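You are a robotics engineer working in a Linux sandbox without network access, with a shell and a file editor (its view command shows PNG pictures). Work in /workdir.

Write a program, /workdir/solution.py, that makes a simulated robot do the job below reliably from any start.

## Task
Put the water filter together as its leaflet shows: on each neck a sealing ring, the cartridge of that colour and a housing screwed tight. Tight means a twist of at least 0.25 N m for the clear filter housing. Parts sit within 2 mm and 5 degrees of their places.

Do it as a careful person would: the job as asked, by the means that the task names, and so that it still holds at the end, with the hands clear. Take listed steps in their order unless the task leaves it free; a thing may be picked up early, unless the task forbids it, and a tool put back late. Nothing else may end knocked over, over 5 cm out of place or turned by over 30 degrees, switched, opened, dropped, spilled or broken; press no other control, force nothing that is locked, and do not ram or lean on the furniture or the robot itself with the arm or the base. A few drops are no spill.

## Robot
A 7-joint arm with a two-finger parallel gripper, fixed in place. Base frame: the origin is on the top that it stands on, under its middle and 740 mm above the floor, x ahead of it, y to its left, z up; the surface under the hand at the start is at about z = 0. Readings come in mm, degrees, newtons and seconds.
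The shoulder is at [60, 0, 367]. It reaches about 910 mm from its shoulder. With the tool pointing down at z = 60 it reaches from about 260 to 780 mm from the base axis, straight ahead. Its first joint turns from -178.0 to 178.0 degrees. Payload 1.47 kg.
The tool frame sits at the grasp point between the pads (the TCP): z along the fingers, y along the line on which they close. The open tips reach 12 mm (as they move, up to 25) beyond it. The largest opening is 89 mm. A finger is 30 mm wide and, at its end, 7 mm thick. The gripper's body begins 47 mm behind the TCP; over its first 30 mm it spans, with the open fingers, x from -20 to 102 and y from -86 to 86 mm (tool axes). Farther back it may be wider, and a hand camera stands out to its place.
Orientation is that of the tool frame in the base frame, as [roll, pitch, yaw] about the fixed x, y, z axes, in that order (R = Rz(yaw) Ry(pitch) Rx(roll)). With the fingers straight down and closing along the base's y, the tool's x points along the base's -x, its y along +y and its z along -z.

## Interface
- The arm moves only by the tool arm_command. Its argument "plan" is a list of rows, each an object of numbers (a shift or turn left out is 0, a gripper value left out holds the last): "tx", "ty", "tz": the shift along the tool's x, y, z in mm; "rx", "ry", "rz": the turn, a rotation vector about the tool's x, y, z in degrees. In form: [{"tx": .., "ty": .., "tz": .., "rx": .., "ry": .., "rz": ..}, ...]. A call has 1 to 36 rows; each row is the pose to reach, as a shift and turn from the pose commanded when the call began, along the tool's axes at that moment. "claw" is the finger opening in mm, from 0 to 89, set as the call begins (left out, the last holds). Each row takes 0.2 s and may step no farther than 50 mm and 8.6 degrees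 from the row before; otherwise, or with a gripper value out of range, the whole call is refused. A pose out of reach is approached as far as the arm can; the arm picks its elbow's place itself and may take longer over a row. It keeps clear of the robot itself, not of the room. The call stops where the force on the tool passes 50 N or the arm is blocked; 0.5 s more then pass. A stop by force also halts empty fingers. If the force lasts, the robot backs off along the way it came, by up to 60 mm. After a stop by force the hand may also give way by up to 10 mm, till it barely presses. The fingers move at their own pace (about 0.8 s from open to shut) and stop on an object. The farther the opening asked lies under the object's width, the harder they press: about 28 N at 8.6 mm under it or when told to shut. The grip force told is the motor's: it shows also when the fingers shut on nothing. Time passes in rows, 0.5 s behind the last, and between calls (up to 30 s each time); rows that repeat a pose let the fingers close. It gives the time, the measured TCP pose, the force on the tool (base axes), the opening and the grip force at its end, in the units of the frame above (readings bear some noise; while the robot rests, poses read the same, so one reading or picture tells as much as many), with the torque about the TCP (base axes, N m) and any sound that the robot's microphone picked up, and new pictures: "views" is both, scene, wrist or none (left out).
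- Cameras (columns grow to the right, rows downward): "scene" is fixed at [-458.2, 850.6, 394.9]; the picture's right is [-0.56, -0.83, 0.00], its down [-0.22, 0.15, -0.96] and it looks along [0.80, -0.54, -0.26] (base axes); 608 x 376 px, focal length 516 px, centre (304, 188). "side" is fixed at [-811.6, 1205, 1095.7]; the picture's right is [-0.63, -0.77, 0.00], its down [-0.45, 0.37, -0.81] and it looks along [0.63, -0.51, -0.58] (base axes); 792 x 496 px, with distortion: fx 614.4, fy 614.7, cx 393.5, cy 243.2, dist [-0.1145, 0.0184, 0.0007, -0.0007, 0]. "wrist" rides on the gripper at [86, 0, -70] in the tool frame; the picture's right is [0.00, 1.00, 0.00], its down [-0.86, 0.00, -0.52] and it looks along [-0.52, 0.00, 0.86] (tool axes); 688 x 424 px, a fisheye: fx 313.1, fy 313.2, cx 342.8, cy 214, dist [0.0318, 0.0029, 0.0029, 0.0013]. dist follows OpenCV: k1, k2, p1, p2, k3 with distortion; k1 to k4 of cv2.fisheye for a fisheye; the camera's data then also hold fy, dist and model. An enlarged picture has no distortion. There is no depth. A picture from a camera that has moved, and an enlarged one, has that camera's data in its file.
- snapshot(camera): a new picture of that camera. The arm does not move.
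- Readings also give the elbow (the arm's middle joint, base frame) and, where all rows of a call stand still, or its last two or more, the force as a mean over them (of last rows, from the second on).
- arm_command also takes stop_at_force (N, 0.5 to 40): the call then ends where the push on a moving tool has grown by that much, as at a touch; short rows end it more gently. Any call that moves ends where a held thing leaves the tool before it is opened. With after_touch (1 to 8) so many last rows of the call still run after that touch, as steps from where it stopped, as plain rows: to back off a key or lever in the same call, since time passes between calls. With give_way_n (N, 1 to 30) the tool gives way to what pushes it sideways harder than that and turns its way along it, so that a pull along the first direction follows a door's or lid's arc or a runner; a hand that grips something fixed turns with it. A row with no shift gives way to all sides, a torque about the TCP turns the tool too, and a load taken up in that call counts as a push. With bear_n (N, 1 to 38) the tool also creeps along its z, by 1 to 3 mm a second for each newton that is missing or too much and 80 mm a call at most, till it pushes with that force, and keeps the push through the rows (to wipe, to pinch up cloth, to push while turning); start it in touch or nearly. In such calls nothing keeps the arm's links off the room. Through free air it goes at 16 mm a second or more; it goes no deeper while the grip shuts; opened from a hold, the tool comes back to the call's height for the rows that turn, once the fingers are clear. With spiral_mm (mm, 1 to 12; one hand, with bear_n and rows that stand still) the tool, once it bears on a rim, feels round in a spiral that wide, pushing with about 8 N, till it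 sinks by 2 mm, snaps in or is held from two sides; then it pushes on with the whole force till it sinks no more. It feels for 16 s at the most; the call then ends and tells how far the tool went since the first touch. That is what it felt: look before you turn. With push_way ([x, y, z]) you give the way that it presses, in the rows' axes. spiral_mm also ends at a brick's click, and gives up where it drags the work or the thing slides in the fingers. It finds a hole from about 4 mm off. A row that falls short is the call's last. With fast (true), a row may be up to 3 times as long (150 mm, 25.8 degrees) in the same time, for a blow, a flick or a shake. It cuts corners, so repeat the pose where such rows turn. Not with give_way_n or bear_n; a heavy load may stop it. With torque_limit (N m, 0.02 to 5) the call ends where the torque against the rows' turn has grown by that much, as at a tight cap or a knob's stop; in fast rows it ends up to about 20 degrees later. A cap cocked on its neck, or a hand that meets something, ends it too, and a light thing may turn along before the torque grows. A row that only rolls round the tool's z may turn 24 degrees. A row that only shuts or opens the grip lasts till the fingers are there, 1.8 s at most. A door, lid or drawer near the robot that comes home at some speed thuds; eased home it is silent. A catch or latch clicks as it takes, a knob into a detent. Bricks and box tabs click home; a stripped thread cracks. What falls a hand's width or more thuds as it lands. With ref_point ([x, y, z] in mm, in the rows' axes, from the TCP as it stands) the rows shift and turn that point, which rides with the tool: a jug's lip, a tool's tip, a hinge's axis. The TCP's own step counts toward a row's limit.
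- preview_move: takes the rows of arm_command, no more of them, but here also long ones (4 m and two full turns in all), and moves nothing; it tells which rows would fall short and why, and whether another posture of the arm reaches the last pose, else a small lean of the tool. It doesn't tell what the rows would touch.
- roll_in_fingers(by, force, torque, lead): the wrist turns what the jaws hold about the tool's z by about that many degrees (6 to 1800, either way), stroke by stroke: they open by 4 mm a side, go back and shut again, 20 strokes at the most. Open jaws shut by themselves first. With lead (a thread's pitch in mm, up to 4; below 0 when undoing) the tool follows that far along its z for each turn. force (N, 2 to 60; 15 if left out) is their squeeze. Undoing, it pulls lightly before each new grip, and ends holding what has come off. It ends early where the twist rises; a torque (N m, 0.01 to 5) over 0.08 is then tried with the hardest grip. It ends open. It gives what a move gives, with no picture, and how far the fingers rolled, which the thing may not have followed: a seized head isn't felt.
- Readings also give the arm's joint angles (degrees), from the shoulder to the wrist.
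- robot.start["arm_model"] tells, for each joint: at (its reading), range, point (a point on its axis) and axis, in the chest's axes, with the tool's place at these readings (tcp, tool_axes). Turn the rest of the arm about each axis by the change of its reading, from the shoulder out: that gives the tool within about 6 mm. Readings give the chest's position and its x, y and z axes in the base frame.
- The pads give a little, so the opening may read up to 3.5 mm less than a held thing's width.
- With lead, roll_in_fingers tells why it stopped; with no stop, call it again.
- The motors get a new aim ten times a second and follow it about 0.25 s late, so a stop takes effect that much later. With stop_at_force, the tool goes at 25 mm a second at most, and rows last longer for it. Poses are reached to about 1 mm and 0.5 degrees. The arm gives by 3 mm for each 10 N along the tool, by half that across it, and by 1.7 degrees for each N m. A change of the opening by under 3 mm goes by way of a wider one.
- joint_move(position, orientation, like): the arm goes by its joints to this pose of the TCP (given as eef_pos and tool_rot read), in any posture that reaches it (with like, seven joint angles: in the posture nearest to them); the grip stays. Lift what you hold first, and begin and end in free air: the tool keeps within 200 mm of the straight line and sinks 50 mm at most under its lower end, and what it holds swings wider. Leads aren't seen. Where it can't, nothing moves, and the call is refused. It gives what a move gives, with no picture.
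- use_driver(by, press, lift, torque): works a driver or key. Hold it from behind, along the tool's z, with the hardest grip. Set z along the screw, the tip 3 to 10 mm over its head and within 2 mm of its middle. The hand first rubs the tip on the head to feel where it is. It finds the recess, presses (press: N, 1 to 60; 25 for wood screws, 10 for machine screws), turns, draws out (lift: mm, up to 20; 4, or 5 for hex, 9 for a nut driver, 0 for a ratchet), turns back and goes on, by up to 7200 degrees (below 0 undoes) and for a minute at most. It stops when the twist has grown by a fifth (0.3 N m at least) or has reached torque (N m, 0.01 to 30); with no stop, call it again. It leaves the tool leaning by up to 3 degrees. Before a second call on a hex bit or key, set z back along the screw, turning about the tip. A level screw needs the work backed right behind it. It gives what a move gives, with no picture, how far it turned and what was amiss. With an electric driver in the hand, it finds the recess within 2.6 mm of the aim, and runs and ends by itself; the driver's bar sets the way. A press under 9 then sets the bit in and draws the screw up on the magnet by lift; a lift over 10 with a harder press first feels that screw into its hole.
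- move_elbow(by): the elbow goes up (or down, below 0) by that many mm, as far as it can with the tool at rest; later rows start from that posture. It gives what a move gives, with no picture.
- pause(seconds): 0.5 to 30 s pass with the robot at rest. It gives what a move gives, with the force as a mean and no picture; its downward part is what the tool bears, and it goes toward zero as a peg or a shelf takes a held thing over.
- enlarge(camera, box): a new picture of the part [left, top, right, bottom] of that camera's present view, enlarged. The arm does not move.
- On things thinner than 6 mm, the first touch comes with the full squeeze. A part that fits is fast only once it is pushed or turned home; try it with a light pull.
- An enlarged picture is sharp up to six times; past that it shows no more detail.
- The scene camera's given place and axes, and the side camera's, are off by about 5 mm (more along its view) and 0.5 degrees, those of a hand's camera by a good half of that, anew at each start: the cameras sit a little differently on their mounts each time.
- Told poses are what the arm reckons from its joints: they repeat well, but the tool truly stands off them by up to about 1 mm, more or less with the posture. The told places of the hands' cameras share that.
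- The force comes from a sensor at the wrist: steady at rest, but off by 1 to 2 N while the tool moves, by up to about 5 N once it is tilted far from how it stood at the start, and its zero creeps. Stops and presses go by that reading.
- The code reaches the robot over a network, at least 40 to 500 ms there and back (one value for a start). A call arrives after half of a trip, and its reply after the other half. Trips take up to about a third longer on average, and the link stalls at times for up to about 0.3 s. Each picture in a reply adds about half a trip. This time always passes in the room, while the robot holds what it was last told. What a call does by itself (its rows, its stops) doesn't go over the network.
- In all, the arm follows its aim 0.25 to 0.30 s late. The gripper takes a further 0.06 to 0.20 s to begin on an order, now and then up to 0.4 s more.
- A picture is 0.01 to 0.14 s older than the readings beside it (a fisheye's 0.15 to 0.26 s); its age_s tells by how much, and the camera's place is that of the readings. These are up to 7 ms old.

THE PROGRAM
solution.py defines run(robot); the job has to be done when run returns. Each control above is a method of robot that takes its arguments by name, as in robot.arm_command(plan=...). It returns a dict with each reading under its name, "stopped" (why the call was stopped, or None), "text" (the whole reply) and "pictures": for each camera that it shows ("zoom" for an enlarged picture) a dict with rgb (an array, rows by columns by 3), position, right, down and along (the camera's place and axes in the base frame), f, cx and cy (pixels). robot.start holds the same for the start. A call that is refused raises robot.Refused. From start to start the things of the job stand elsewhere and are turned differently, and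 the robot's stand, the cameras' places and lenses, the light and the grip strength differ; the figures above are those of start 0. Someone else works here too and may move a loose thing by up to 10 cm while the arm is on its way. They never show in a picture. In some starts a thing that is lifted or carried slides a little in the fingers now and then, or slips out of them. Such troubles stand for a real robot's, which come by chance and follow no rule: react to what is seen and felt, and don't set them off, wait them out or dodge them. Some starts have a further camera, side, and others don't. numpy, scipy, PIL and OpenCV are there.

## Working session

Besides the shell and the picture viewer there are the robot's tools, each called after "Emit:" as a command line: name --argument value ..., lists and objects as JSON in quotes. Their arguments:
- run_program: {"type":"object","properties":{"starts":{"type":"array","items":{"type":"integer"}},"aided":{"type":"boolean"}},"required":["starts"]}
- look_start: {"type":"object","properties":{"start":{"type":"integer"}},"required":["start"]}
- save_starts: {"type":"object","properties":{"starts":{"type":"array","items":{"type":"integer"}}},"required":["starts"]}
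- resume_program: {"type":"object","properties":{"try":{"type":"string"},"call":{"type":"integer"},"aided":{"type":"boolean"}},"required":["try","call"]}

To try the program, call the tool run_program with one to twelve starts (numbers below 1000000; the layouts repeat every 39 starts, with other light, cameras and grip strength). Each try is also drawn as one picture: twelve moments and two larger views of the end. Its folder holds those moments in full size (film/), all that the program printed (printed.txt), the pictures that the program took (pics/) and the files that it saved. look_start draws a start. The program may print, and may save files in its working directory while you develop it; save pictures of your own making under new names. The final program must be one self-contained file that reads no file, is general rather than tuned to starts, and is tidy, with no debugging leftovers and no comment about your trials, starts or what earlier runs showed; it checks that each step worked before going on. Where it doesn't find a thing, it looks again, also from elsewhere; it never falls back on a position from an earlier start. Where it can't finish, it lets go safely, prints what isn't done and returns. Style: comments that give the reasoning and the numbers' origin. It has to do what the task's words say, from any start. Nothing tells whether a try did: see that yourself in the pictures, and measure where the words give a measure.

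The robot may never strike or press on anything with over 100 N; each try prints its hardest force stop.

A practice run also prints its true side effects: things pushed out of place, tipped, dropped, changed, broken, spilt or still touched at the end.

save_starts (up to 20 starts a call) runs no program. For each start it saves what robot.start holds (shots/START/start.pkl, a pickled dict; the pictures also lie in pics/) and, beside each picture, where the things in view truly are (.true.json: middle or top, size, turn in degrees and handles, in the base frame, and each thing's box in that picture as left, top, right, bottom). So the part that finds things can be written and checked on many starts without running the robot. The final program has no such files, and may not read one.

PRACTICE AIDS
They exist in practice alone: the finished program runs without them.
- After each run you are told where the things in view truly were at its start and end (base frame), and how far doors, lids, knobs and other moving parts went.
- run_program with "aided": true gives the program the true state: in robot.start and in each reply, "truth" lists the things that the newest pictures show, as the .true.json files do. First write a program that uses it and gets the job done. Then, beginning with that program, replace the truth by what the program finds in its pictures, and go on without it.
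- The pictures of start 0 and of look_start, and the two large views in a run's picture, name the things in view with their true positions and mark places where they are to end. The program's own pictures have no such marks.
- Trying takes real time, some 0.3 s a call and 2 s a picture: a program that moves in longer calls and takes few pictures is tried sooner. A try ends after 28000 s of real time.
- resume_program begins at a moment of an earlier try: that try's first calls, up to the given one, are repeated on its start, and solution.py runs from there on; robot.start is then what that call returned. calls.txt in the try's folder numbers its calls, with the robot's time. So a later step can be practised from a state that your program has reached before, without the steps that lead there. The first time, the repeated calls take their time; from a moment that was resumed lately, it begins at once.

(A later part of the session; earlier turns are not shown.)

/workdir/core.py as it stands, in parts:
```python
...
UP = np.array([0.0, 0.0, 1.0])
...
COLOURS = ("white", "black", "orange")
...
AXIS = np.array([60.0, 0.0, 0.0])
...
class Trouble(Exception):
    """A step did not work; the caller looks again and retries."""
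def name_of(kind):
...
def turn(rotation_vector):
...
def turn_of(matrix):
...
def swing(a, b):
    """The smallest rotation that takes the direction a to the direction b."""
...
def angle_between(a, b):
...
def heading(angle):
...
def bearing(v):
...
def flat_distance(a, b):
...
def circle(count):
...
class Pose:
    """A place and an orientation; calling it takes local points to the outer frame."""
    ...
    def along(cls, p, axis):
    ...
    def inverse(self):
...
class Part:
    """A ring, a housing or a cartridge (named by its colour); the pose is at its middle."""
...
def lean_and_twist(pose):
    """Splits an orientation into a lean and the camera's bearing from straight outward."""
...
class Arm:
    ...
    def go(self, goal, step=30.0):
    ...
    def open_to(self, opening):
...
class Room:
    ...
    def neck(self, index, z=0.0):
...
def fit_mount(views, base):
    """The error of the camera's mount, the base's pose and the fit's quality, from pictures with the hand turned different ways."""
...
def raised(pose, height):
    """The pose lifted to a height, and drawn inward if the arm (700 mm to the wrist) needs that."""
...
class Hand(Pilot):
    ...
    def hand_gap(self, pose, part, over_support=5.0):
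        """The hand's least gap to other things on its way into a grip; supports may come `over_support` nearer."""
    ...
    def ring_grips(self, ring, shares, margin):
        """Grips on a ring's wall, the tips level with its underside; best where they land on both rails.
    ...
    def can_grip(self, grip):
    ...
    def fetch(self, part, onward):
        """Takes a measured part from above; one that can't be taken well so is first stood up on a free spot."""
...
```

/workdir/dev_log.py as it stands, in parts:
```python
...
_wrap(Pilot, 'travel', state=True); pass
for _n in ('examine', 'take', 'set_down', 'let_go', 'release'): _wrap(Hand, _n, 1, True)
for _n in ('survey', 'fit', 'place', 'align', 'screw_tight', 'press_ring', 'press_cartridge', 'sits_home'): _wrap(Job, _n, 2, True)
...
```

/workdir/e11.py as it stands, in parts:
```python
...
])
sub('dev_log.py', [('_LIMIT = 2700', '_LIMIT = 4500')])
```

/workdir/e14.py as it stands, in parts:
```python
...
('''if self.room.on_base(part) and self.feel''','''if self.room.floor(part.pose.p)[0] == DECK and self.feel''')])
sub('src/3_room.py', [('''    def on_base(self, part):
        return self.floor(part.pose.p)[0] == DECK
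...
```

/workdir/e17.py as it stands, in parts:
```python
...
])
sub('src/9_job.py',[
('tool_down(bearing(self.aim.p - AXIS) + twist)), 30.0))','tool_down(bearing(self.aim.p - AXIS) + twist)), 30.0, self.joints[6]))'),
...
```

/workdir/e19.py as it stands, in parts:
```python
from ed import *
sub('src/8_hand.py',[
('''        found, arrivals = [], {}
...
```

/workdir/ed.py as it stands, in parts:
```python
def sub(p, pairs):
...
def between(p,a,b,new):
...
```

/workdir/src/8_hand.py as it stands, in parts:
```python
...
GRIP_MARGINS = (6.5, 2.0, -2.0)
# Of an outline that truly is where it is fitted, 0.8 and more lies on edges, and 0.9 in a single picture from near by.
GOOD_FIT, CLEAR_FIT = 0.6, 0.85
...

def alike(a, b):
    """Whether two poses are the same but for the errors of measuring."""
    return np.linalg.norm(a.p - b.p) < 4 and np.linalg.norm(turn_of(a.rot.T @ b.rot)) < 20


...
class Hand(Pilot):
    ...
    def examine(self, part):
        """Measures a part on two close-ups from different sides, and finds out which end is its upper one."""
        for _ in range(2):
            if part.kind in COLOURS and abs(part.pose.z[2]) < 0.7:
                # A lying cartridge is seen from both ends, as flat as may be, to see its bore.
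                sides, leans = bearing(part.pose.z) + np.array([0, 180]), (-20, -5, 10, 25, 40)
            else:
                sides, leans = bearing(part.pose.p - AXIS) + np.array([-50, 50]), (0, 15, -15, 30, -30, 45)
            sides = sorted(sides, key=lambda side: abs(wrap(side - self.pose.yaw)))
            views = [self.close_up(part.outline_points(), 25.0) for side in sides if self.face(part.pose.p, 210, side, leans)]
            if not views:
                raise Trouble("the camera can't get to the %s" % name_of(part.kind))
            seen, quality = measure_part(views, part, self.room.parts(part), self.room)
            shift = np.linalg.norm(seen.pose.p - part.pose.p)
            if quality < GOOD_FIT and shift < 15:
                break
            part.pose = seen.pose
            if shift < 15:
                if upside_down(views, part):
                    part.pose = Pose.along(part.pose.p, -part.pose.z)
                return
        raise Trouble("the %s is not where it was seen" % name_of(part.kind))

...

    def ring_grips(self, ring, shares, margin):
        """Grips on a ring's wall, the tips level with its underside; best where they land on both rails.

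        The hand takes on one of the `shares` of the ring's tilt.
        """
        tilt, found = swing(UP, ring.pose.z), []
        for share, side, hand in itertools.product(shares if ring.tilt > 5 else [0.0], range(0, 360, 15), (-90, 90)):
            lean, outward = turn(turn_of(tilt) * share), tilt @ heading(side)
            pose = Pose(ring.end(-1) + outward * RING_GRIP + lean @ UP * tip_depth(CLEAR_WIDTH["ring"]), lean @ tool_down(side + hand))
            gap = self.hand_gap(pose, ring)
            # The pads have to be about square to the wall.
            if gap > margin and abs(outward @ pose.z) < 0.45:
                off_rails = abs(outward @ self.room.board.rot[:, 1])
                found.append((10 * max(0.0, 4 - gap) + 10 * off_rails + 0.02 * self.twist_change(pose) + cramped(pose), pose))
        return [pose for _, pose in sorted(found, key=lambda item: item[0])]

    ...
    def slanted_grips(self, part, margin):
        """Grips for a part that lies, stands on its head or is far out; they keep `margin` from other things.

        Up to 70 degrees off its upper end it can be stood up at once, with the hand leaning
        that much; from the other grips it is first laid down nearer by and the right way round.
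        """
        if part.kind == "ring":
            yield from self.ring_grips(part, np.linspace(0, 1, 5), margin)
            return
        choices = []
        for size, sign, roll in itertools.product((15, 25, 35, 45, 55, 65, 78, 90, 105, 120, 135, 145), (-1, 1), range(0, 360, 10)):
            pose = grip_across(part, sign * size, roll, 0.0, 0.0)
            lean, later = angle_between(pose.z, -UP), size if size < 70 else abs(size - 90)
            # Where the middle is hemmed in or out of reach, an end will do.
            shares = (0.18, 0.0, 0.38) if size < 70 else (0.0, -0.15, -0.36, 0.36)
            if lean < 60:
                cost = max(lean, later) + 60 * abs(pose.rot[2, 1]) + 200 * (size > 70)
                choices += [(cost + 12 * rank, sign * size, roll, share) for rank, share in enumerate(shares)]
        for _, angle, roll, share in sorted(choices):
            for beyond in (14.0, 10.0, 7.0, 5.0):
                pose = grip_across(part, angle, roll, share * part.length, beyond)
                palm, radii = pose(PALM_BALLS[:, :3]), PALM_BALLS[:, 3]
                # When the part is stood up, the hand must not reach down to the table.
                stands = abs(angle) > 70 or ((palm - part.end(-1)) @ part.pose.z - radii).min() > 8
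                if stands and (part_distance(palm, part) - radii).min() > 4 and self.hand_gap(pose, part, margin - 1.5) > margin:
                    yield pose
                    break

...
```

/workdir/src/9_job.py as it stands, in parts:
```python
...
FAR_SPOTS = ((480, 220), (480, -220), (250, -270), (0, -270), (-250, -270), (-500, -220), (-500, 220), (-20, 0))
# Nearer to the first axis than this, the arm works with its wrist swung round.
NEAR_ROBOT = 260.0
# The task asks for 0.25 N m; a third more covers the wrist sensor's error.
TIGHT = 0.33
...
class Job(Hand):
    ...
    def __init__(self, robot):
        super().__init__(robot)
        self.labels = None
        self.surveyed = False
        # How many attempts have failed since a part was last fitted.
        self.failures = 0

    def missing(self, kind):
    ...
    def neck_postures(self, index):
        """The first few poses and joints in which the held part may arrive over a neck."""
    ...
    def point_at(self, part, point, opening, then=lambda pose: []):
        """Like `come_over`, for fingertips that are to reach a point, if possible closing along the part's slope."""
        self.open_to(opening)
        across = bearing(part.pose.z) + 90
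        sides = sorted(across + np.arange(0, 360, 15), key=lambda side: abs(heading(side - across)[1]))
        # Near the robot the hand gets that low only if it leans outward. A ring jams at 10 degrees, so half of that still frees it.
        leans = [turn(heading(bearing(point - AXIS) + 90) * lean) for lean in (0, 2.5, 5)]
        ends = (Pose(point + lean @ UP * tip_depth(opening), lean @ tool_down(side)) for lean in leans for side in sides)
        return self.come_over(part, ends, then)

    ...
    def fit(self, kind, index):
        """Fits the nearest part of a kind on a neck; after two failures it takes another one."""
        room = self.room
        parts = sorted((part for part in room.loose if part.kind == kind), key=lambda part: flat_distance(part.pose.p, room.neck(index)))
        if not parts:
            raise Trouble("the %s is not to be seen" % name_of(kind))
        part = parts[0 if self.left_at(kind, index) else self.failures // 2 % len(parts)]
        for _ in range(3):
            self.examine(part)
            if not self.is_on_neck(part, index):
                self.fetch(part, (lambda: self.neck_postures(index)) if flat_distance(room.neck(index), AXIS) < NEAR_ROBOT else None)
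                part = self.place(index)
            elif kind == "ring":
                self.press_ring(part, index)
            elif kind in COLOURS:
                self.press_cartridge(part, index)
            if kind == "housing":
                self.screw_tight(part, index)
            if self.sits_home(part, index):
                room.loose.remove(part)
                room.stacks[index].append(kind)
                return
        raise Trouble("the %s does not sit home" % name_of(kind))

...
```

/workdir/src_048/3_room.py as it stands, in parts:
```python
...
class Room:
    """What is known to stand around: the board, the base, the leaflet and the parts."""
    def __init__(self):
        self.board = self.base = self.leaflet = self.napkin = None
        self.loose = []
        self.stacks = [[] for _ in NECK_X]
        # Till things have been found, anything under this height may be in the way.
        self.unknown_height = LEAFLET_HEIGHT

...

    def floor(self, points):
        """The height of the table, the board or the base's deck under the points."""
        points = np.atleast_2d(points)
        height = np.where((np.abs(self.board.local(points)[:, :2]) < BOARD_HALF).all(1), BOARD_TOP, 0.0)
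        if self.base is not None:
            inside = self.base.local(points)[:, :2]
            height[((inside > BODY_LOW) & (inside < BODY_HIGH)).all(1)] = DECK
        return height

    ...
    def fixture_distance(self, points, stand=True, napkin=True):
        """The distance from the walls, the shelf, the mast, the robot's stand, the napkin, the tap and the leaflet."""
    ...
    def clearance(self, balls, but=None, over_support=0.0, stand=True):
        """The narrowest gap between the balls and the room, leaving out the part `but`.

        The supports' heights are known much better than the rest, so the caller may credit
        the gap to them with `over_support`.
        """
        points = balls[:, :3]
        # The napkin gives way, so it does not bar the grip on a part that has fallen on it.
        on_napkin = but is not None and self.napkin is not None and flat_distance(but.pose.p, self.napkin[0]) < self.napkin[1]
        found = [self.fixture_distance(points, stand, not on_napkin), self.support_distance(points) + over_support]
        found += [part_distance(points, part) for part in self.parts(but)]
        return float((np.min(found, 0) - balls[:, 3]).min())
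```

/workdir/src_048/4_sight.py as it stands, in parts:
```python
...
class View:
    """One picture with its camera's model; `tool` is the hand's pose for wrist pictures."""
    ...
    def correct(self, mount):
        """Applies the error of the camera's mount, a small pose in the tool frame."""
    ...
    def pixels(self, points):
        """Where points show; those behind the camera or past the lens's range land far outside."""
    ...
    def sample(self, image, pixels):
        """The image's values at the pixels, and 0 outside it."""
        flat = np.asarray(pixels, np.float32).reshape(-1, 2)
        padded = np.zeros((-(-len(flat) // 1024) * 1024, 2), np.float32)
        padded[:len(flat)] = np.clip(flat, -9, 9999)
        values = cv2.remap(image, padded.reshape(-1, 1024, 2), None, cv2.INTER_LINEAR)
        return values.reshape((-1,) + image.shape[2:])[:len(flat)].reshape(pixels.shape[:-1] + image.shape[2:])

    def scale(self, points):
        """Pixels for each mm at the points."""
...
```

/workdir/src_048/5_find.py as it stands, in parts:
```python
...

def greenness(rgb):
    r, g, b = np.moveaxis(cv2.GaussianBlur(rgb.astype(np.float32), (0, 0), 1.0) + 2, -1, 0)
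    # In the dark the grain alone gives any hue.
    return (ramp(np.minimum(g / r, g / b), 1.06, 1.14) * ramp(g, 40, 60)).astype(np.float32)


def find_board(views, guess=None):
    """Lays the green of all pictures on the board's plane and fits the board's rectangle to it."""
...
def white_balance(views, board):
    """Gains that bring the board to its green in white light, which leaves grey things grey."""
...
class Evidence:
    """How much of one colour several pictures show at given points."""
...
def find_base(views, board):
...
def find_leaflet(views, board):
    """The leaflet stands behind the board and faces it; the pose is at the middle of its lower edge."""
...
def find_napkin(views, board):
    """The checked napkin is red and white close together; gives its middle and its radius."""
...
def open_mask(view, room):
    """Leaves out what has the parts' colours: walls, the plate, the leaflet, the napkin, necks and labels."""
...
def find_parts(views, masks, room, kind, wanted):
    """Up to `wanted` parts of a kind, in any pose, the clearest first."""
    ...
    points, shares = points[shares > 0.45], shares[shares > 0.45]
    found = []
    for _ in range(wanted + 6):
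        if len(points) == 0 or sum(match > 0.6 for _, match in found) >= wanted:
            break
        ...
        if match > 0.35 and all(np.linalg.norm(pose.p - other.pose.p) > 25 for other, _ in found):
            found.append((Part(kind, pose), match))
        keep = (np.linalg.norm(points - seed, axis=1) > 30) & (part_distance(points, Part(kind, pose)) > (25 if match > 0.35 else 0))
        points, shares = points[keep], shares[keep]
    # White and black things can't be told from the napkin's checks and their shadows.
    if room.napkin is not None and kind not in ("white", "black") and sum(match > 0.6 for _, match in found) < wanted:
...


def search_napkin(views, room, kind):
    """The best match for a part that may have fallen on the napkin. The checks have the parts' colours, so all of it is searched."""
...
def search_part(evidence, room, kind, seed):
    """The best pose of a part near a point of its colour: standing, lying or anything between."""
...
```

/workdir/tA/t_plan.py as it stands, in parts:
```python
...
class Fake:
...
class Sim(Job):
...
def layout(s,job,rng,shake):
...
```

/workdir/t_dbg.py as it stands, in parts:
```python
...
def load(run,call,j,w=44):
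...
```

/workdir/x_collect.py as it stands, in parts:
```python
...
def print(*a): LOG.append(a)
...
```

View /workdir/m1.png

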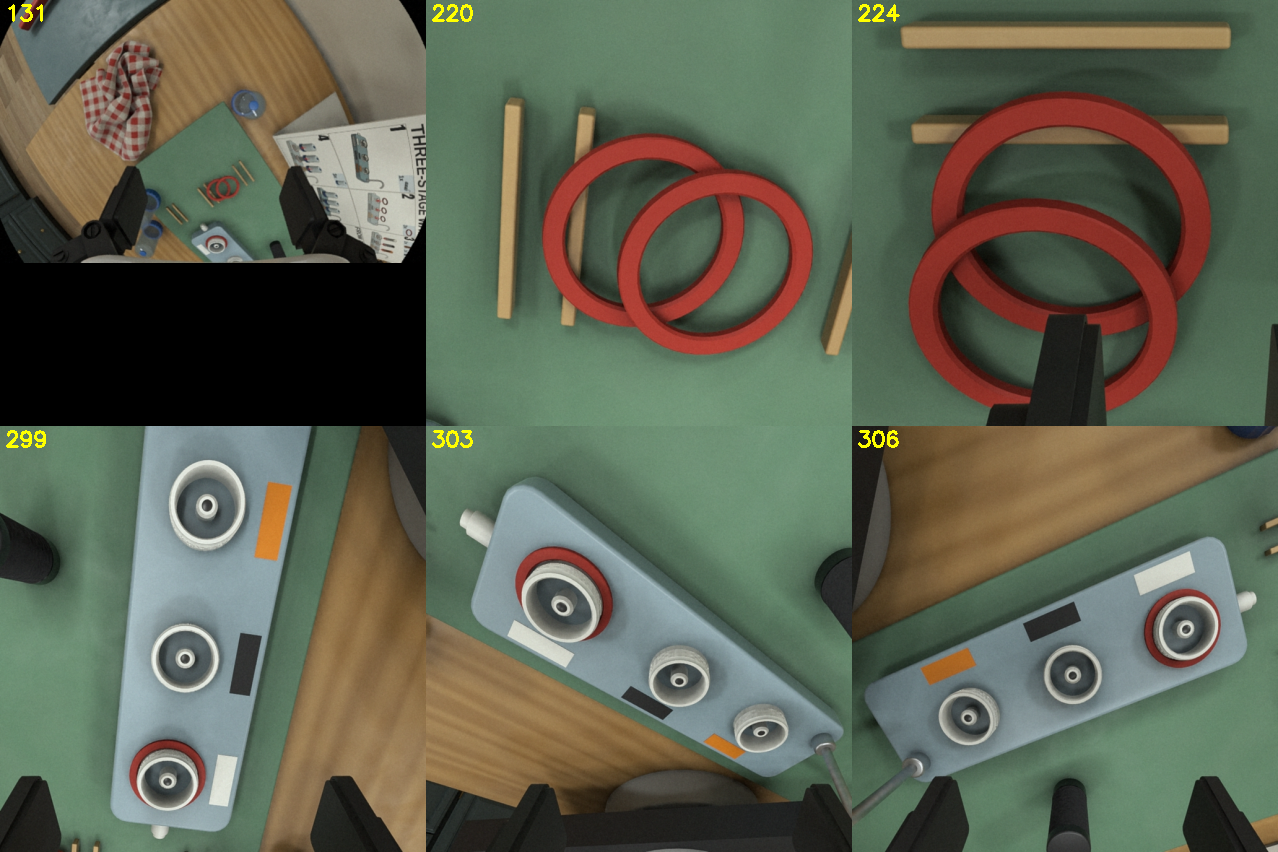

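View /workdir/m.png

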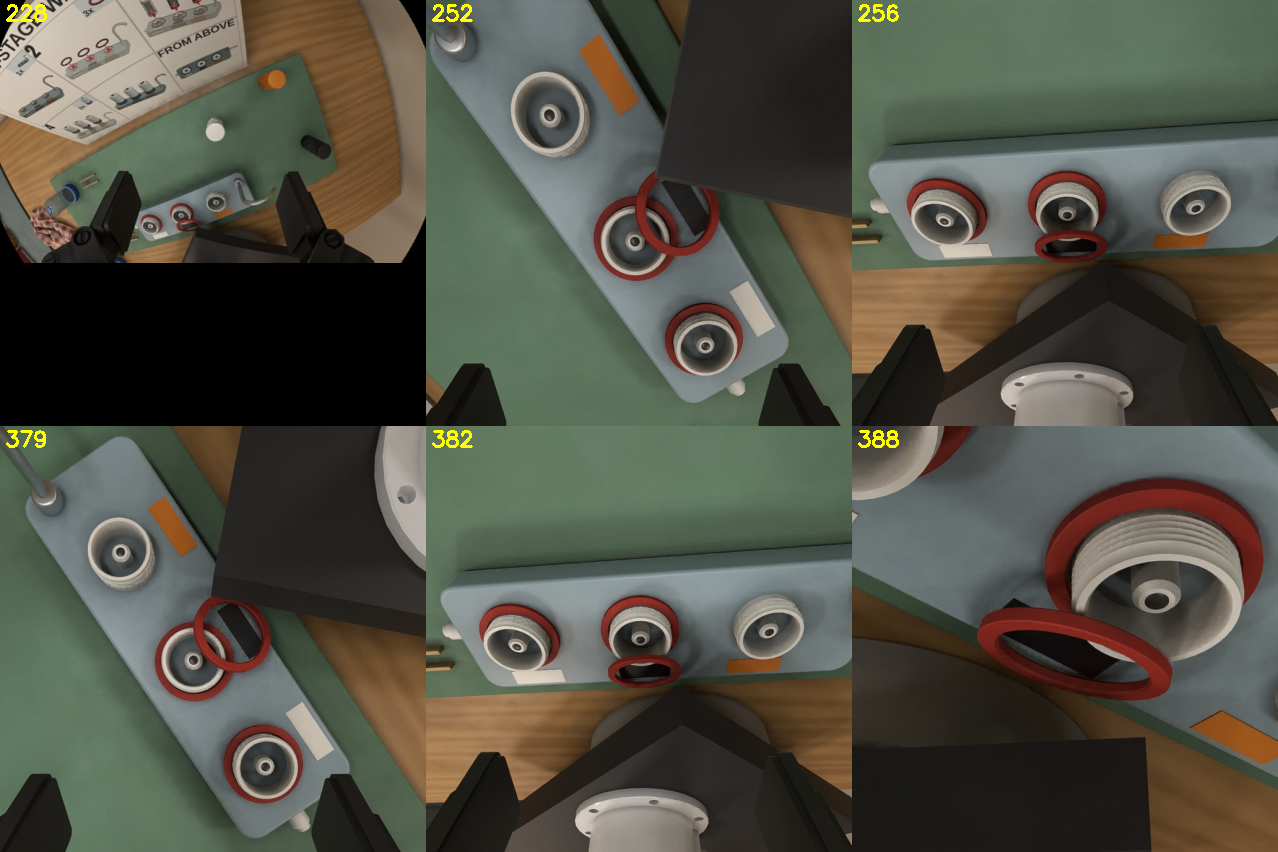

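```bash
cd /workdir; export OMP_NUM_THREADS=1 OPENBLAS_NUM_THREADS=1
cat > e20.py <<'EOF'
from ed import *
sub('src/4_sight.py',[('(-(-len(flat) // 1024) * 1024, 2)','((len(flat) // 1024 + 1) * 1024, 2)')])
sub('src/3_room.py',[('''        self.loose = []
''','''        self.loose = []
        # Supposed parts that a close look has not borne out.
        self.mirages = []
''')])
between('src/5_find.py',"    # White and black things can't be told","def search_napkin",'''    if kind == "ring" and sum(match > 0.6 for _, match in found) < wanted:
        for ring, _ in found[:wanted]:
            other, match = search_across(views, masks, room, ring)
            if match > 0.5 and all(np.linalg.norm(other.pose.p - known.pose.p) > (10 if known is ring else 25) for known, _ in found):
                found.append((other, match))
    mirages = [mirage.pose.p for mirage in room.mirages if mirage.kind == kind]
    # White and black things can't be told from the napkin's checks and their shadows.
    if (room.napkin is not None and kind not in ("white", "black") and sum(match > 0.6 for _, match in found) < wanted
            and all(flat_distance(place, room.napkin[0]) > room.napkin[1] + 30 for place in mirages)):
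        part, match = search_napkin(views, room, kind)
        if match > 0.55:
            found = [(part, 0.56)] + [item for item in found if np.linalg.norm(item[0].pose.p - part.pose.p) > 25]
    found = [(part, match * 0.5 ** sum(flat_distance(place, part.pose.p) < 25 for place in mirages)) for part, match in found]
    return sorted(found, key=lambda item: -item[1])[:wanted]


def search_across(views, masks, room, ring):
    """The best match for another ring that lies across this one, whose wall is left out of the pictures for that."""
    masks = [mask.copy() for mask in masks]
    for view, mask in zip(views, masks):
        wall = np.clip(view.pixels(ring.pose(circle(24) * 24.3)), -3000, 3000).round().astype(np.int32)
        cv2.polylines(mask, [wall], True, 0.0, int(7 * view.scale(ring.pose.p)) + 1)
    evidence = Evidence(views, "ring", masks, blur=1.0)
    pose, match = max((search_part(evidence, room, "ring", ring.pose.p + shift) for shift in circle(4) * 22), key=lambda item: item[1])
    return Part("ring", pose), match


''')
sub('src/8_hand.py',[('''        raise Trouble("the %s is not where it was seen" % name_of(part.kind))''','''        self.room.mirages.append(part)
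        raise Trouble("the %s is not where it was seen" % name_of(part.kind))''')])
sub('src/9_job.py',[('''                self.failures = 0
            # The last''','''                self.failures, self.room.mirages = 0, []
            # The last''')])
EOF
python3 e20.py && ./build.sh
cat > t_over.py <<'EOF'
from t_mount import *
import glob,sys,os
def wv(run,n):
    j=json.load(open(f'runs/{run}/pics/{n:03d}_wrist.json')); j['rgb']=np.array(Image.open(f'runs/{run}/pics/{n:03d}_wrist.png').convert('RGB'))
    v=View(j); return View(j,v.told@cam.inverse(),88.8)
sa=core.search_across
def w(*a):
    t=time.time(); r=sa(*a); print('   across',a[3].pose.p,'->',r[0].pose.p,r[0].pose.z*57,'%.2f %.1fs'%(r[1],time.time()-t)); return r
core.search_across=w
for run,ns,zs in (('049_start219',(128,131,134,138,141,144,148,155),(166,169,173)),('049_start207',(222,225,228,232,235,238,241,249),(252,256,259))):
    vs=[wv(run,n) for n in ns]; room=Room(); room.board=find_board(vs); g=white_balance(vs,room.board)
    for v in vs: v.gain=g
    room.leaflet=find_leaflet(vs,room.board); room.napkin=find_napkin(vs,room.board); base=find_base(vs,room.board)
    mount,room.base,q=fit_mount([view(run,n) for n in zs],base); room.unknown_height=-np.inf
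    for v in vs: v.correct(mount)
    masks=[open_mask(v,room) for v in vs]
    print(run,q,room.napkin)
    for p,m in core.find_parts(vs,masks,room,'ring',3): print(' ',p.pose.p,p.pose.z*57,'%.2f'%m)
EOF
python3 t_over.py; cut -c1-330 tA/out.txt
```

```text
049_start219 0.9741379310344828 (array([648.4, 294. ,   0. ]), 126.45993138907339)
   across [486.5  53.5  18.8] -> [496.4  34.5  18.2] [ 8.2 -9.5 55.6] 0.82 0.4s
   across [573.5 261.9  32.6] -> [591.3 278.    0.8] [ 34.9 -44.8  -5. ] 0.49 0.6s
   across [344.3  35.3  39.6] -> [334.8  28.7  46.2] [-38.6 -29.9  29.4] 0.04 0.6s
  [496.4  34.5  18.2] [ 8.2 -9.5 55.6] 0.82
  [486.5  53.5  18.8] [ 5.1 -4.6 56.6] 0.69
  [344.3  35.3  39.6] [-5.7 -3.3 56.6] 0.64
049_start207 0.894443513864644 (array([542. , 195.8,   0. ]), 128.31747633101705)
  [236.4 -72.9  41.1] [ 1.  -1.7 57. ] 0.67
  [ 175.9 -132.9   41.3] [ 2.3  0.6 56.9] 0.66
  [490.3 158.2  25.9] [ 39.  -38.2 -16.3] 0.63
12 0 t1074 calls 333 pics 47 sets 0 blind 0 detours 13 hops 75/0 ref 21/1 lev 24 jump 10 short 0 cpu 84  jmax156 tops  rows r100 r134 r100 w147 b218 o158 h339 h221 h221 J7x36
```

```bash
cd /workdir; export OMP_NUM_THREADS=1 OPENBLAS_NUM_THREADS=1
cat > e21.py <<'EOF'
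from ed import *
sub('src/5_find.py',[
('''    found = []
    for _ in range(wanted + 6):''','''    found, mirages = [], [mirage.pose.p for mirage in room.mirages if mirage.kind == kind]
    for _ in range(wanted + 6):'''),
('''            found.append((Part(kind, pose), match))
''','''            trust = 0.5 ** sum(flat_distance(place, pose.p) < 25 for place in mirages)
            found.append((Part(kind, pose), trust * (min(match, DOUBTFUL) if room.on_napkin(pose.p) else match)))
'''),
('''    mirages = [mirage.pose.p for mirage in room.mirages if mirage.kind == kind]
    # White''','''    # White'''),
('''            and all(flat_distance(place, room.napkin[0]) > room.napkin[1] + 30 for place in mirages)):''','''            and not any(map(room.on_napkin, mirages))):'''),
('[(part, 0.56)] + ','[(part, DOUBTFUL)] + '),
('''    found = [(part, match * 0.5 ** sum(flat_distance(place, part.pose.p) < 25 for place in mirages)) for part, match in found]
''',''),
('''def greenness(rgb):''','''# A part that is plainly in view matches its pattern by 0.6 and more. So may the napkin's checks, which are therefore given less.
DOUBTFUL = 0.5


def greenness(rgb):'''),
('''        for ring, _ in found[:wanted]:
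''','''        for ring in [ring for ring, match in found if match > DOUBTFUL]:
'''),
])
sub('src/3_room.py',[('''        on_napkin = but is not None and self.napkin is not None and flat_distance(but.pose.p, self.napkin[0]) < self.napkin[1]
        found = [self.fixture_distance(points, stand, not on_napkin),''','''        on_napkin = but is not None and self.on_napkin(but.pose.p)
        found = [self.fixture_distance(points, stand, not on_napkin),'''),
('''    def floor(self, points):''','''    def on_napkin(self, point):
        return self.napkin is not None and flat_distance(point, self.napkin[0]) < self.napkin[1] + 10

    def floor(self, points):''')])
EOF
python3 e21.py && ./build.sh && python3 t_over.py; sed -n '/^def find_parts/,/^def search_napkin/p' src/5_find.py; cut -c1-330 tA/out.txt
```

```text
049_start219 0.9741379310344828 (array([648.4, 294. ,   0. ]), 126.45993138907339)
   across [486.5  53.5  18.8] -> [496.4  34.5  18.2] [ 8.2 -9.5 55.6] 0.82 0.4s
   across [344.3  35.3  39.6] -> [334.8  28.7  46.2] [-38.6 -29.9  29.4] 0.04 0.6s
  [496.4  34.5  18.2] [ 8.2 -9.5 55.6] 0.82
  [486.5  53.5  18.8] [ 5.1 -4.6 56.6] 0.69
  [344.3  35.3  39.6] [-5.7 -3.3 56.6] 0.64
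049_start207 0.894443513864644 (array([542. , 195.8,   0. ]), 128.31747633101705)
   across [ 175.9 -132.9   41.3] -> [ 154.5 -111.1   49.8] [-13.3  14.8  53.4] 0.59 0.6s
   across [236.4 -72.9  41.1] -> [124.1 -78.6  43.3] [ 6.8 -6.  56.3] 0.27 0.5s
  [236.4 -72.9  41.1] [ 1.  -1.7 57. ] 0.67
  [ 175.9 -132.9   41.3] [ 2.3  0.6 56.9] 0.66
  [ 154.5 -111.1   49.8] [-13.3  14.8  53.4] 0.59
def find_parts(views, masks, room, kind, wanted):
    """Up to `wanted` parts of a kind, in any pose, the clearest first."""
    evidence = Evidence(views, kind, masks, blur=1.0)
    points = table_points(room.board, 8.0, np.arange(6.0, 80, 12))
    points = points[(room.support_distance(points) > 0) & (room.fixture_distance(points) > 0)]
    shares = evidence.share(points, 4)
    points, shares = points[shares > 0.45], shares[shares > 0.45]
    found, mirages = [], [mirage.pose.p for mirage in room.mirages if mirage.kind == kind]
    for _ in range(wanted + 6):
        if len(points) == 0 or sum(match > 0.6 for _, match in found) >= wanted:
            break
        # Among equally good points, the middle of the biggest cluster is the likeliest part.
        top = np.argsort(-shares)[:400]
        crowd = (np.linalg.norm(points[top, None] - points[top], axis=2) < 30).sum(1)
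        seed = points[top[np.argmax(shares[top] * np.minimum(crowd, 40))]]
        pose, match = search_part(evidence, room, kind, seed)
        if abs(room.support_distance(Part(kind, pose).outline_points()).min()) > 14:
            match = 0.0
        if match > 0.35 and all(np.linalg.norm(pose.p - other.pose.p) > 25 for other, _ in found):
            trust = 0.5 ** sum(flat_distance(place, pose.p) < 25 for place in mirages)
            found.append((Part(kind, pose), trust * (min(match, DOUBTFUL) if room.on_napkin(pose.p) else match)))
        keep = (np.linalg.norm(points - seed, axis=1) > 30) & (part_distance(points, Part(kind, pose)) > (25 if match > 0.35 else 0))
        points, shares = points[keep], shares[keep]
    if kind == "ring" and sum(match > 0.6 for _, match in found) < wanted:
        for ring in [ring for ring, match in found if match > DOUBTFUL]:
            other, match = search_across(views, masks, room, ring)
            if match > 0.5 and all(np.linalg.norm(other.pose.p - known.pose.p) > (10 if known is ring else 25) for known, _ in found):
                found.append((other, match))
    # White and black things can't be told from the napkin's checks and their shadows.
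    if (room.napkin is not None and kind not in ("white", "black") and sum(match > 0.6 for _, match in found) < wanted
            and not any(map(room.on_napkin, mirages))):
        part, match = search_napkin(views, room, kind)
        if match > 0.55:
            found = [(part, DOUBTFUL)] + [item for item in found if np.linalg.norm(item[0].pose.p - part.pose.p) > 25]
    return sorted(found, key=lambda item: -item[1])[:wanted]


def search_across(views, masks, room, ring):
    """The best match for another ring that lies across this one, whose wall is left out of the pictures for that."""
    masks = [mask.copy() for mask in masks]
    for view, mask in zip(views, masks):
        wall = np.clip(view.pixels(ring.pose(circle(24) * 24.3)), -3000, 3000).round().astype(np.int32)
        cv2.polylines(mask, [wall], True, 0.0, int(7 * view.scale(ring.pose.p)) + 1)
    evidence = Evidence(views, "ring", masks, blur=1.0)
    pose, match = max((search_part(evidence, room, "ring", ring.pose.p + shift) for shift in circle(4) * 22), key=lambda item: item[1])
    return Part("ring", pose), match


def search_napkin(views, room, kind):
12 0 t1074 calls 333 pics 47 sets 0 blind 0 detours 13 hops 75/0 ref 21/1 lev 24 jump 10 short 0 cpu 84  jmax156 tops  rows r100 r134 r100 w147 b218 o158 h339 h221 h221 J7x36
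```

```bash
cd /workdir; export OMP_NUM_THREADS=1 OPENBLAS_NUM_THREADS=1
cat > t_207.py <<'EOF'
from t_plan import *
s=12
st=pickle.load(open(f'shots/{s}/start.pkl','rb')); R=Fake(st); job=Sim(R); R.job=job; job.pics=job.sets=job.blind=job.detours=0
base,leaf,nap,parts=layout(s,job,None,0); room=job.room
room.base,room.leaflet,room.napkin=base,leaf,nap; job.labels=COLOURS; room.unknown_height=-np.inf; room.loose=[p for p in parts if p.kind!='ring']
job.go(raised(job.aim,320)); job.open_to(24.); room.stacks[0].append('ring'); room.stacks[1].append('ring')
print(room.neck(1))
ring=Part('ring',Pose.along([153.5,-110.6,52],[-15,15,53])); room.loose.append(ring)
for m in (0,-2,-5):
    gs=job.ring_grips(ring,np.linspace(0,1,5),m); print('margin',m,len(gs))
    for g in gs[:14]: print('  ',g.p,'tw %.0f lean %.0f gap %.1f'%(lean_and_twist(g)[1],angle_between(g.z,-UP),job.hand_gap(g,ring)),'r %.0f'%flat_distance(g.p,AXIS),job.can_grip(g))
EOF
python3 t_207.py; cut -c1-330 tA/out.txt
```

```text
[ 176. -134.    0.]
margin 0 4
   [ 174. -116.   82.] tw -59 lean 0 gap 0.5 r 162 False
   [ 174. -116.   82.] tw 121 lean 0 gap 0.5 r 162 False
   [ 171. -121.   83.] tw -73 lean 0 gap 0.0 r 164 False
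   [ 171. -121.   83.] tw 107 lean 0 gap 0.0 r 164 False
margin -2 12
   [ 174. -116.   82.] tw -59 lean 0 gap 0.5 r 162 False
   [ 174. -116.   82.] tw 121 lean 0 gap 0.5 r 162 False
   [ 175. -110.   81.] tw -46 lean 0 gap -0.0 r 159 False
   [ 171. -121.   83.] tw -73 lean 0 gap 0.0 r 164 False
   [ 175. -110.   81.] tw 134 lean 0 gap -0.0 r 159 False
   [ 171. -121.   83.] tw 107 lean 0 gap 0.0 r 164 False
   [ 168. -125.   83.] tw -86 lean 0 gap -1.1 r 165 False
   [ 153. -132.   81.] tw -125 lean 0 gap -1.7 r 161 False
   [ 168. -125.   83.] tw 94 lean 0 gap -1.1 r 165 False
   [ 153. -132.   81.] tw 55 lean 0 gap -1.7 r 161 False
   [ 164. -129.   83.] tw -99 lean 0 gap -1.9 r 165 False
   [ 164. -129.   83.] tw 81 lean 0 gap -1.9 r 165 False
margin -5 36
   [ 174. -116.   82.] tw -59 lean 0 gap 0.5 r 162 False
   [ 174. -116.   82.] tw 121 lean 0 gap 0.5 r 162 False
   [ 175. -110.   81.] tw -46 lean 0 gap -0.0 r 159 False
   [ 171. -121.   83.] tw -73 lean 0 gap 0.0 r 164 False
   [ 175. -110.   81.] tw 134 lean 0 gap -0.0 r 159 False
   [ 171. -121.   83.] tw 107 lean 0 gap 0.0 r 164 False
   [ 168. -125.   83.] tw -86 lean 0 gap -1.1 r 165 False
   [ 153. -132.   81.] tw -125 lean 0 gap -1.7 r 161 False
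   [ 168. -125.   83.] tw 94 lean 0 gap -1.1 r 165 False
   [ 153. -132.   81.] tw 55 lean 0 gap -1.7 r 161 False
   [ 174. -105.   79.] tw -32 lean 0 gap -2.1 r 155 False
   [ 164. -129.   83.] tw -99 lean 0 gap -1.9 r 165 False
   [ 159. -131.   82.] tw -112 lean 0 gap -2.1 r 164 False
   [ 164. -129.   83.] tw 81 lean 0 gap -1.9 r 165 False
12 0 t1074 calls 333 pics 47 sets 0 blind 0 detours 13 hops 75/0 ref 21/1 lev 24 jump 10 short 0 cpu 84  jmax156 tops  rows r100 r134 r100 w147 b218 o158 h339 h221 h221 J7x36
36 0 t977 calls 299 pics 51 sets 1 blind 0 detours 12 hops 57/16 ref 3/0 lev 24 jump 12 short 0 cpu 81  jmax159 tops 364/44 442/60 232/55 431/59 rows r364 r100 r149 w147 b147 o147 h221 h259 h232 h247
```

```bash
cd /workdir; export OMP_NUM_THREADS=1 OPENBLAS_NUM_THREADS=1
cat > e22.py <<'EOF'
from ed import *
sub('src/8_hand.py',[
('''    def ring_grips(self, ring, shares, margin):
        """Grips on a ring's wall, the tips level with its underside; best where they land on both rails.

        The hand takes on one of the `shares` of the ring's tilt.
        """
        tilt, found = swing(UP, ring.pose.z), []
        for share, side, hand in itertools.product(shares if ring.tilt > 5 else [0.0], range(0, 360, 15), (-90, 90)):
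            lean, outward = turn(turn_of(tilt) * share), tilt @ heading(side)
''','''    def ring_grips(self, ring, shares, margin, outward_leans=()):
        """Grips on a ring's wall, the tips level with its underside; best where they land on both rails.

        The hand takes on one of the `shares` of the ring's tilt, or leans away from the robot.
        """
        tilt, found = swing(UP, ring.pose.z), []
        leans = [turn(turn_of(tilt) * share) for share in (shares if ring.tilt > 5 else [0.0])]
        leans += [leaning_out(ring.pose.p, angle) for angle in outward_leans]
        for lean, side, hand in itertools.product(leans, range(0, 360, 15), (-90, 90)):
            outward = tilt @ heading(side)
'''),
('''            yield from self.ring_grips(part, np.linspace(0, 1, 5), margin)
''','''            yield from self.ring_grips(part, np.linspace(0, 1, 5), margin, (5, 10, 15) if flat_distance(part.pose.p, AXIS) < NEAR_ROBOT else ())
'''),
('''def alike(a, b):''','''def leaning_out(point, angle):
    """The turn that leans the hand away from the robot. Near the robot it gets down only so."""
    return turn(heading(bearing(point - AXIS) + 90) * angle)


def alike(a, b):'''),
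('''# Of an outline that truly''','''# Nearer to the first axis than this, the arm works with its wrist swung round.
NEAR_ROBOT = 260.0
# Of an outline that truly'''),
])
sub('src/9_job.py',[('''# Nearer to the first axis than this, the arm works with its wrist swung round.
NEAR_ROBOT = 260.0
''',''),
('''        # Near the robot the hand gets that low only if it leans outward. A ring jams at 10 degrees, so half of that still frees it.
        leans = [turn(heading(bearing(point - AXIS) + 90) * lean) for lean in (0, 2.5, 5)]
''','''        # A ring jams at 10 degrees, so a hand that leans half as much still frees it.
        leans = [leaning_out(point, angle) for angle in (0, 2.5, 5)]
''')])
sub('t_207.py',[('''for m in (0,-2,-5):
    gs=job.ring_grips(ring,np.linspace(0,1,5),m); print('margin',m,len(gs))
    for g in gs[:14]:''','''for m in (2,-2):
    gs=list(job.slanted_grips(ring,m)); print('margin',m,len(gs))
    for g in filter(job.can_grip,gs):''')])
EOF
python3 e22.py && ./build.sh && python3 t_207.py;  timeout 14 python3 -u t_plan.py -v 36 > p1.txt; head -12 p1.txt | cut -c1-200; cut -c1-330 tA/out.txt | tail -n +3
```

```text
[ 176. -134.    0.]
margin 2 8
   [ 175. -117.   82.] tw -59 lean 5 gap 3.2 r 164 True
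   [ 175. -117.   82.] tw 121 lean 5 gap 3.2 r 164 True
   [ 176. -119.   82.] tw -59 lean 10 gap 2.6 r 167 True
   [ 173. -122.   83.] tw -73 lean 5 gap 2.8 r 166 True
   [ 176. -112.   81.] tw -46 lean 5 gap 2.6 r 161 True
   [ 176. -119.   82.] tw 121 lean 10 gap 2.6 r 167 True
   [ 173. -122.   83.] tw 107 lean 5 gap 2.8 r 166 True
   [ 176. -112.   81.] tw 134 lean 5 gap 2.6 r 161 True
margin -2 58
   [ 175. -117.   82.] tw -59 lean 5 gap 3.2 r 164 True
   [ 175. -117.   82.] tw 121 lean 5 gap 3.2 r 164 True
   [ 176. -119.   82.] tw -59 lean 10 gap 2.6 r 167 True
   [ 173. -122.   83.] tw -73 lean 5 gap 2.8 r 166 True
   [ 176. -112.   81.] tw -46 lean 5 gap 2.6 r 161 True
   [ 173. -101.   74.] tw -3 lean 15 gap 1.5 r 152 True
   [ 176. -119.   82.] tw 121 lean 10 gap 2.6 r 167 True
   [ 177. -108.   79.] tw -32 lean 10 gap 1.9 r 159 True
   [ 173. -122.   83.] tw 107 lean 5 gap 2.8 r 166 True
   [ 176. -112.   81.] tw 134 lean 5 gap 2.6 r 161 True
   [ 177. -108.   79.] tw 148 lean 10 gap 1.9 r 159 True
   [ 178. -110.   78.] tw -32 lean 15 gap 1.3 r 162 True
   [ 177. -114.   80.] tw -46 lean 10 gap 1.4 r 163 True
   [168. -96.  73.] tw 12 lean 10 gap 1.3 r 145 True
   [ 178. -110.   78.] tw 148 lean 15 gap 1.3 r 162 True
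   [ 177. -114.   80.] tw 134 lean 10 gap 1.4 r 163 True
   [172. -99.  75.] tw -3 lean 10 gap 0.4 r 150 True
   [ 156. -135.   80.] tw -125 lean 10 gap 0.6 r 166 True
   [ 175. -107.   79.] tw -32 lean 5 gap 0.9 r 157 True
   [ 165. -130.   83.] tw -99 lean 5 gap 1.0 r 167 True
   [ 156. -135.   80.] tw 55 lean 10 gap 0.6 r 166 True
   [ 176. -105.   76.] tw -18 lean 15 gap -0.1 r 157 True
   [ 160. -132.   82.] tw -112 lean 5 gap 0.6 r 166 True
   [ 175. -104.   77.] tw -18 lean 10 gap 0.1 r 155 True
   [ 165. -130.   83.] tw 81 lean 5 gap 1.0 r 167 True
   [169. -98.  72.] tw 12 lean 15 gap -0.2 r 147 True
   [ 160. -132.   82.] tw 68 lean 5 gap 0.6 r 166 True
   [ 157. -137.   80.] tw -126 lean 15 gap -0.4 r 168 True
   [ 179. -115.   80.] tw -46 lean 15 gap -0.2 r 166 True
   [ 155. -133.   81.] tw -125 lean 5 gap -0.1 r 164 True
   [ 157. -137.   80.] tw 54 lean 15 gap -0.4 r 168 True
   [ 179. -115.   80.] tw 134 lean 15 gap -0.2 r 166 True
   [ 155. -133.   81.] tw 55 lean 5 gap -0.1 r 164 True
   [ 152. -136.   78.] tw -139 lean 15 gap -1.1 r 164 True
   [ 152. -136.   78.] tw 41 lean 15 gap -1.1 r 164 True
   [159. -96.  69.] tw -136 lean 15 gap -1.3 r 138 True
   [ 174. -102.   77.] tw -18 lean 5 gap -1.3 r 153 True
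   [163. -94.  71.] tw 28 lean 10 gap -1.0 r 140 True
   [158. -94.  69.] tw -136 lean 10 gap -1.3 r 135 True
   [159. -96.  69.] tw 44 lean 15 gap -1.3 r 138 True
   [ 151. -134.   79.] tw -139 lean 10 gap -1.9 r 162 True
   [158. -94.  69.] tw 44 lean 10 gap -1.3 r 135 True
   [166. -95.  73.] tw 12 lean 5 gap -1.6 r 142 True
   [ 151. -134.   79.] tw 41 lean 10 gap -1.9 r 162 True
fit ring 0
   took ring [184. 330.  22.] angle 0 [  79.   20.   -6.  154.   21.    6. -128.] hops 0 0.2s
     travel carry_to [234. 200. 101.] hops 4 [ -55.   31.   87.  164.  -68.   33. -130.] 5.5s
fit ring 1
     travel face [279. 323. 147.] hops 4 [ 54.   5.   1. 146.  -0.  29. -30.] 1.5s
   took ring [279. 330.  22.] angle 0 [  5.  70.  68. 123.  96. -62. -57.] hops 3 2.1s
fit ring 2
     travel face [367. 328. 147.] hops 4 [ 46.  14.   1. 133.  -0.  33.  31.] 1.1s
```

```bash
cd /workdir; export OMP_NUM_THREADS=1 OPENBLAS_NUM_THREADS=1
cat > e23.py <<'EOF'
from ed import *
sub('src/9_job.py',[('''                self.fetch(part, (lambda: self.neck_postures(index)) if flat_distance(room.neck(index), AXIS) < NEAR_ROBOT else None)
''','''                # Any posture of the arm leads to a neck that is well away from the robot.
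                anyhow = flat_distance(room.neck(index), AXIS) > NEAR_ROBOT + 80
                self.fetch(part, None if anyhow else lambda: self.neck_postures(index))
''')])
sub('dev_log.py',[("for _n in ('examine', 'take',","for _n in ('examine', 'come_ready', 'take',")])
EOF
python3 e23.py && ./build.sh dev_log.py; cut -c1-330 tA/out.txt | tail -n +3; sed -n '60,100p' dev_log.py
```

```text
def _next_step(self):
    state = {k: _plain(getattr(self, k)) for k in ('mount', 'gain', 'labels', 'aim', 'camera')}
    state['lens'] = dict(self.lens, rgb=self.lens['rgb'].shape)
    _pickle.dump((state, {k: _plain(v) for k, v in vars(self.room).items()}), open('state_%03d.pkl' % _N[0], 'wb'))
    return _ns(self)
Job.next_step = _next_step
_STATE = None; _LIMIT = 6000
def _make(robot):
    if _STATE is None: job = Job(_Robot(robot))
    else:
        import base64
        _N[0] = _STATE[0]; state, room = _pickle.loads(base64.b64decode(_STATE[1]))
        state['lens']['rgb'] = np.zeros(state['lens']['rgb'], np.uint8)
        proxy = _Robot(robot); proxy.start = dict(robot.start, pictures={'wrist': state['lens']})
        job = Job(proxy); job.surveyed = True
        K = job.kinematics; print('model at', K.at, 'now', job.joints); K.tool = Pose(); K.tool = K.chain(job.joints)[2].inverse() @ job.pose; K.stretched = K.chain(np.zeros(7))
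        for k, v in state.items(): setattr(job, k, _object(v))
        for k, v in room.items(): setattr(job.room, k, _object(v))
    job.rejoin(); _J.append(job); return job
class _Robot:
    def __init__(self, r): self._r = r; self.start = r.start; self.Refused = r.Refused
    def __getattr__(self, n):
        fn = getattr(self._r, n)
        def w(**k):
            if _time.time() - _T0 > _LIMIT: raise KeyError('time is up')
            try: r = fn(**k)
            except self.Refused as e:
                _log('REFUSED', n, str(e)[:80], np.array(k.get('like', [])).round(), np.array(k.get('position', [])).round()); raise
            _N[0] += 1
            if n in ('roll_in_fingers', 'move_elbow', 'joint_move'): _log(n, np.array(r['eef_pos']), np.array(r['joint angles']).round(), np.array(r['torque']) * 100, r.get('fingers rolled'), r.get('strokes'), r.get('stopped'))
            elif n == 'arm_command' and r.get('stopped') and 'stop_at_force' not in k: _log('STOP', r['stopped'])
            elif n in ('enlarge', 'snapshot'): _log('pic', n)
            if 'sound' in r: _log('SOUND', str(r['sound']))
            return r
        return w
def run(robot):
    job = _make(robot)
    try:
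        job.assemble(); job.finish()
    except Exception:
        _log(_tb.format_exc()); print(_tb.format_exc()[-600:])
```

Emit:
run_program --starts '[231,219]'

```text
start 231: the program ran to its end; ended at 1482 s after 758 calls; force stops 0; side effects: none; picture: runs/050_start231/film.png
truly, at the start (base frame, mm): red sealing ring middle [184.0, 330.0, 22.0], turned 90.0 degrees; white filter cartridge middle [390.0, -43.0, 52.0], turned 109.0 degrees; red sealing ring middle [279.0, 330.0, 22.0], turned 90.0 degrees; black filter cartridge middle [321.0, -61.0, 52.0], turned 118.0 degrees; red sealing ring middle [374.0, 330.0, 22.0], turned 90.0 degrees; orange filter cartridge middle [360.0, -252.0, 52.0], turned 108.0 degrees; clear filter housing middle [45.0, 435.0, 25.0], turned 94.0 degrees; clear filter housing middle [396.0, 244.0, 63.0], turned 63.0 degrees; clear filter housing middle [222.0, 419.0, 63.0], turned -86.0 degrees; filter base middle [213.0, 100.0, 79.0], turned -90.0 degrees; green parts board middle [279.0, 115.0, 10.0], turned -90.0 degrees; filter leaflet middle [544.0, 115.0, 133.0], turned -90.0 degrees; red napkin middle [262.0, 630.0, 15.0], its own corners [[311.0, 668.0, 1.0], [365.0, 616.0, 1.0], [214.0, 531.0, 6.0], [180.0, 732.0, 1.0]], 35% lying open
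truly, at the end (base frame, mm): red sealing ring middle [217.0, 215.0, 42.0], turned 91.0 degrees; white filter cartridge middle [217.0, 216.0, 80.0], turned -49.0 degrees; red sealing ring middle [218.0, 130.0, 42.0], turned -89.0 degrees; black filter cartridge middle [217.0, 131.0, 80.0], turned -75.0 degrees; red sealing ring middle [217.0, 45.0, 42.0], turned 45.0 degrees; orange filter cartridge middle [218.0, 46.0, 80.0], turned -17.0 degrees; clear filter housing middle [218.0, 46.0, 95.0], turned -32.0 degrees; clear filter housing middle [217.0, 216.0, 95.0], turned -160.0 degrees; clear filter housing middle [217.0, 131.0, 95.0], turned 179.0 degrees; filter base middle [211.0, 101.0, 79.0], turned -90.0 degrees; green parts board middle [279.0, 115.0, 10.0], turned -90.0 degrees; filter leaflet middle [544.0, 115.0, 133.0], turned -90.0 degrees
Looking again, because the black cartridge slipped out of the fingers
Looking again, because the black cartridge slipped out of the fingers
The filter is put together.

start 219: the program ran to its end; ended at 1187 s after 560 calls; force stops 0; side effects: none; picture: runs/050_start219/film.png
truly, at the start (base frame, mm): red sealing ring middle [399.0, 139.0, 22.0], turned 45.0 degrees; white filter cartridge middle [54.0, -415.0, 16.0], turned 142.0 degrees; red sealing ring middle [466.0, 71.0, 22.0], turned 45.0 degrees; black filter cartridge middle [325.0, -137.0, 52.0], turned 86.0 degrees; red sealing ring middle [533.0, 4.0, 22.0], turned 45.0 degrees; orange filter cartridge middle [250.0, -285.0, 52.0], turned -93.0 degrees; clear filter housing middle [428.0, 209.0, 63.0], turned 135.0 degrees; clear filter housing middle [327.0, 201.0, 51.0], turned -84.0 degrees; clear filter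 housing middle [684.0, 31.0, 51.0], turned 33.0 degrees; red napkin middle [666.0, 295.0, 15.0], its own corners [[728.0, 288.0, 1.0], [729.0, 213.0, 1.0], [562.0, 259.0, 6.0], [681.0, 425.0, 1.0]], 35% lying open
truly, at the end (base frame, mm): red sealing ring middle [341.0, 34.0, 42.0], turned -136.0 degrees; white filter cartridge middle [342.0, 34.0, 80.0], turned -127.0 degrees; red sealing ring middle [282.0, -27.0, 42.0], turned -179.0 degrees; black filter cartridge middle [282.0, -26.0, 80.0], turned -53.0 degrees; red sealing ring middle [222.0, -86.0, 42.0], turned -58.0 degrees; orange filter cartridge middle [222.0, -87.0, 80.0], turned 113.0 degrees; clear filter housing middle [282.0, -27.0, 95.0], turned -27.0 degrees; clear filter housing middle [341.0, 34.0, 95.0], turned 15.0 degrees; clear filter housing middle [222.0, -87.0, 95.0], turned 146.0 degrees; filter base middle [256.0, -43.0, 79.0], turned -135.0 degrees; green parts board middle [314.0, -81.0, 10.0], turned -135.0 degrees; filter leaflet middle [536.0, -259.0, 133.0], turned -137.0 degrees
The filter is put together.
```

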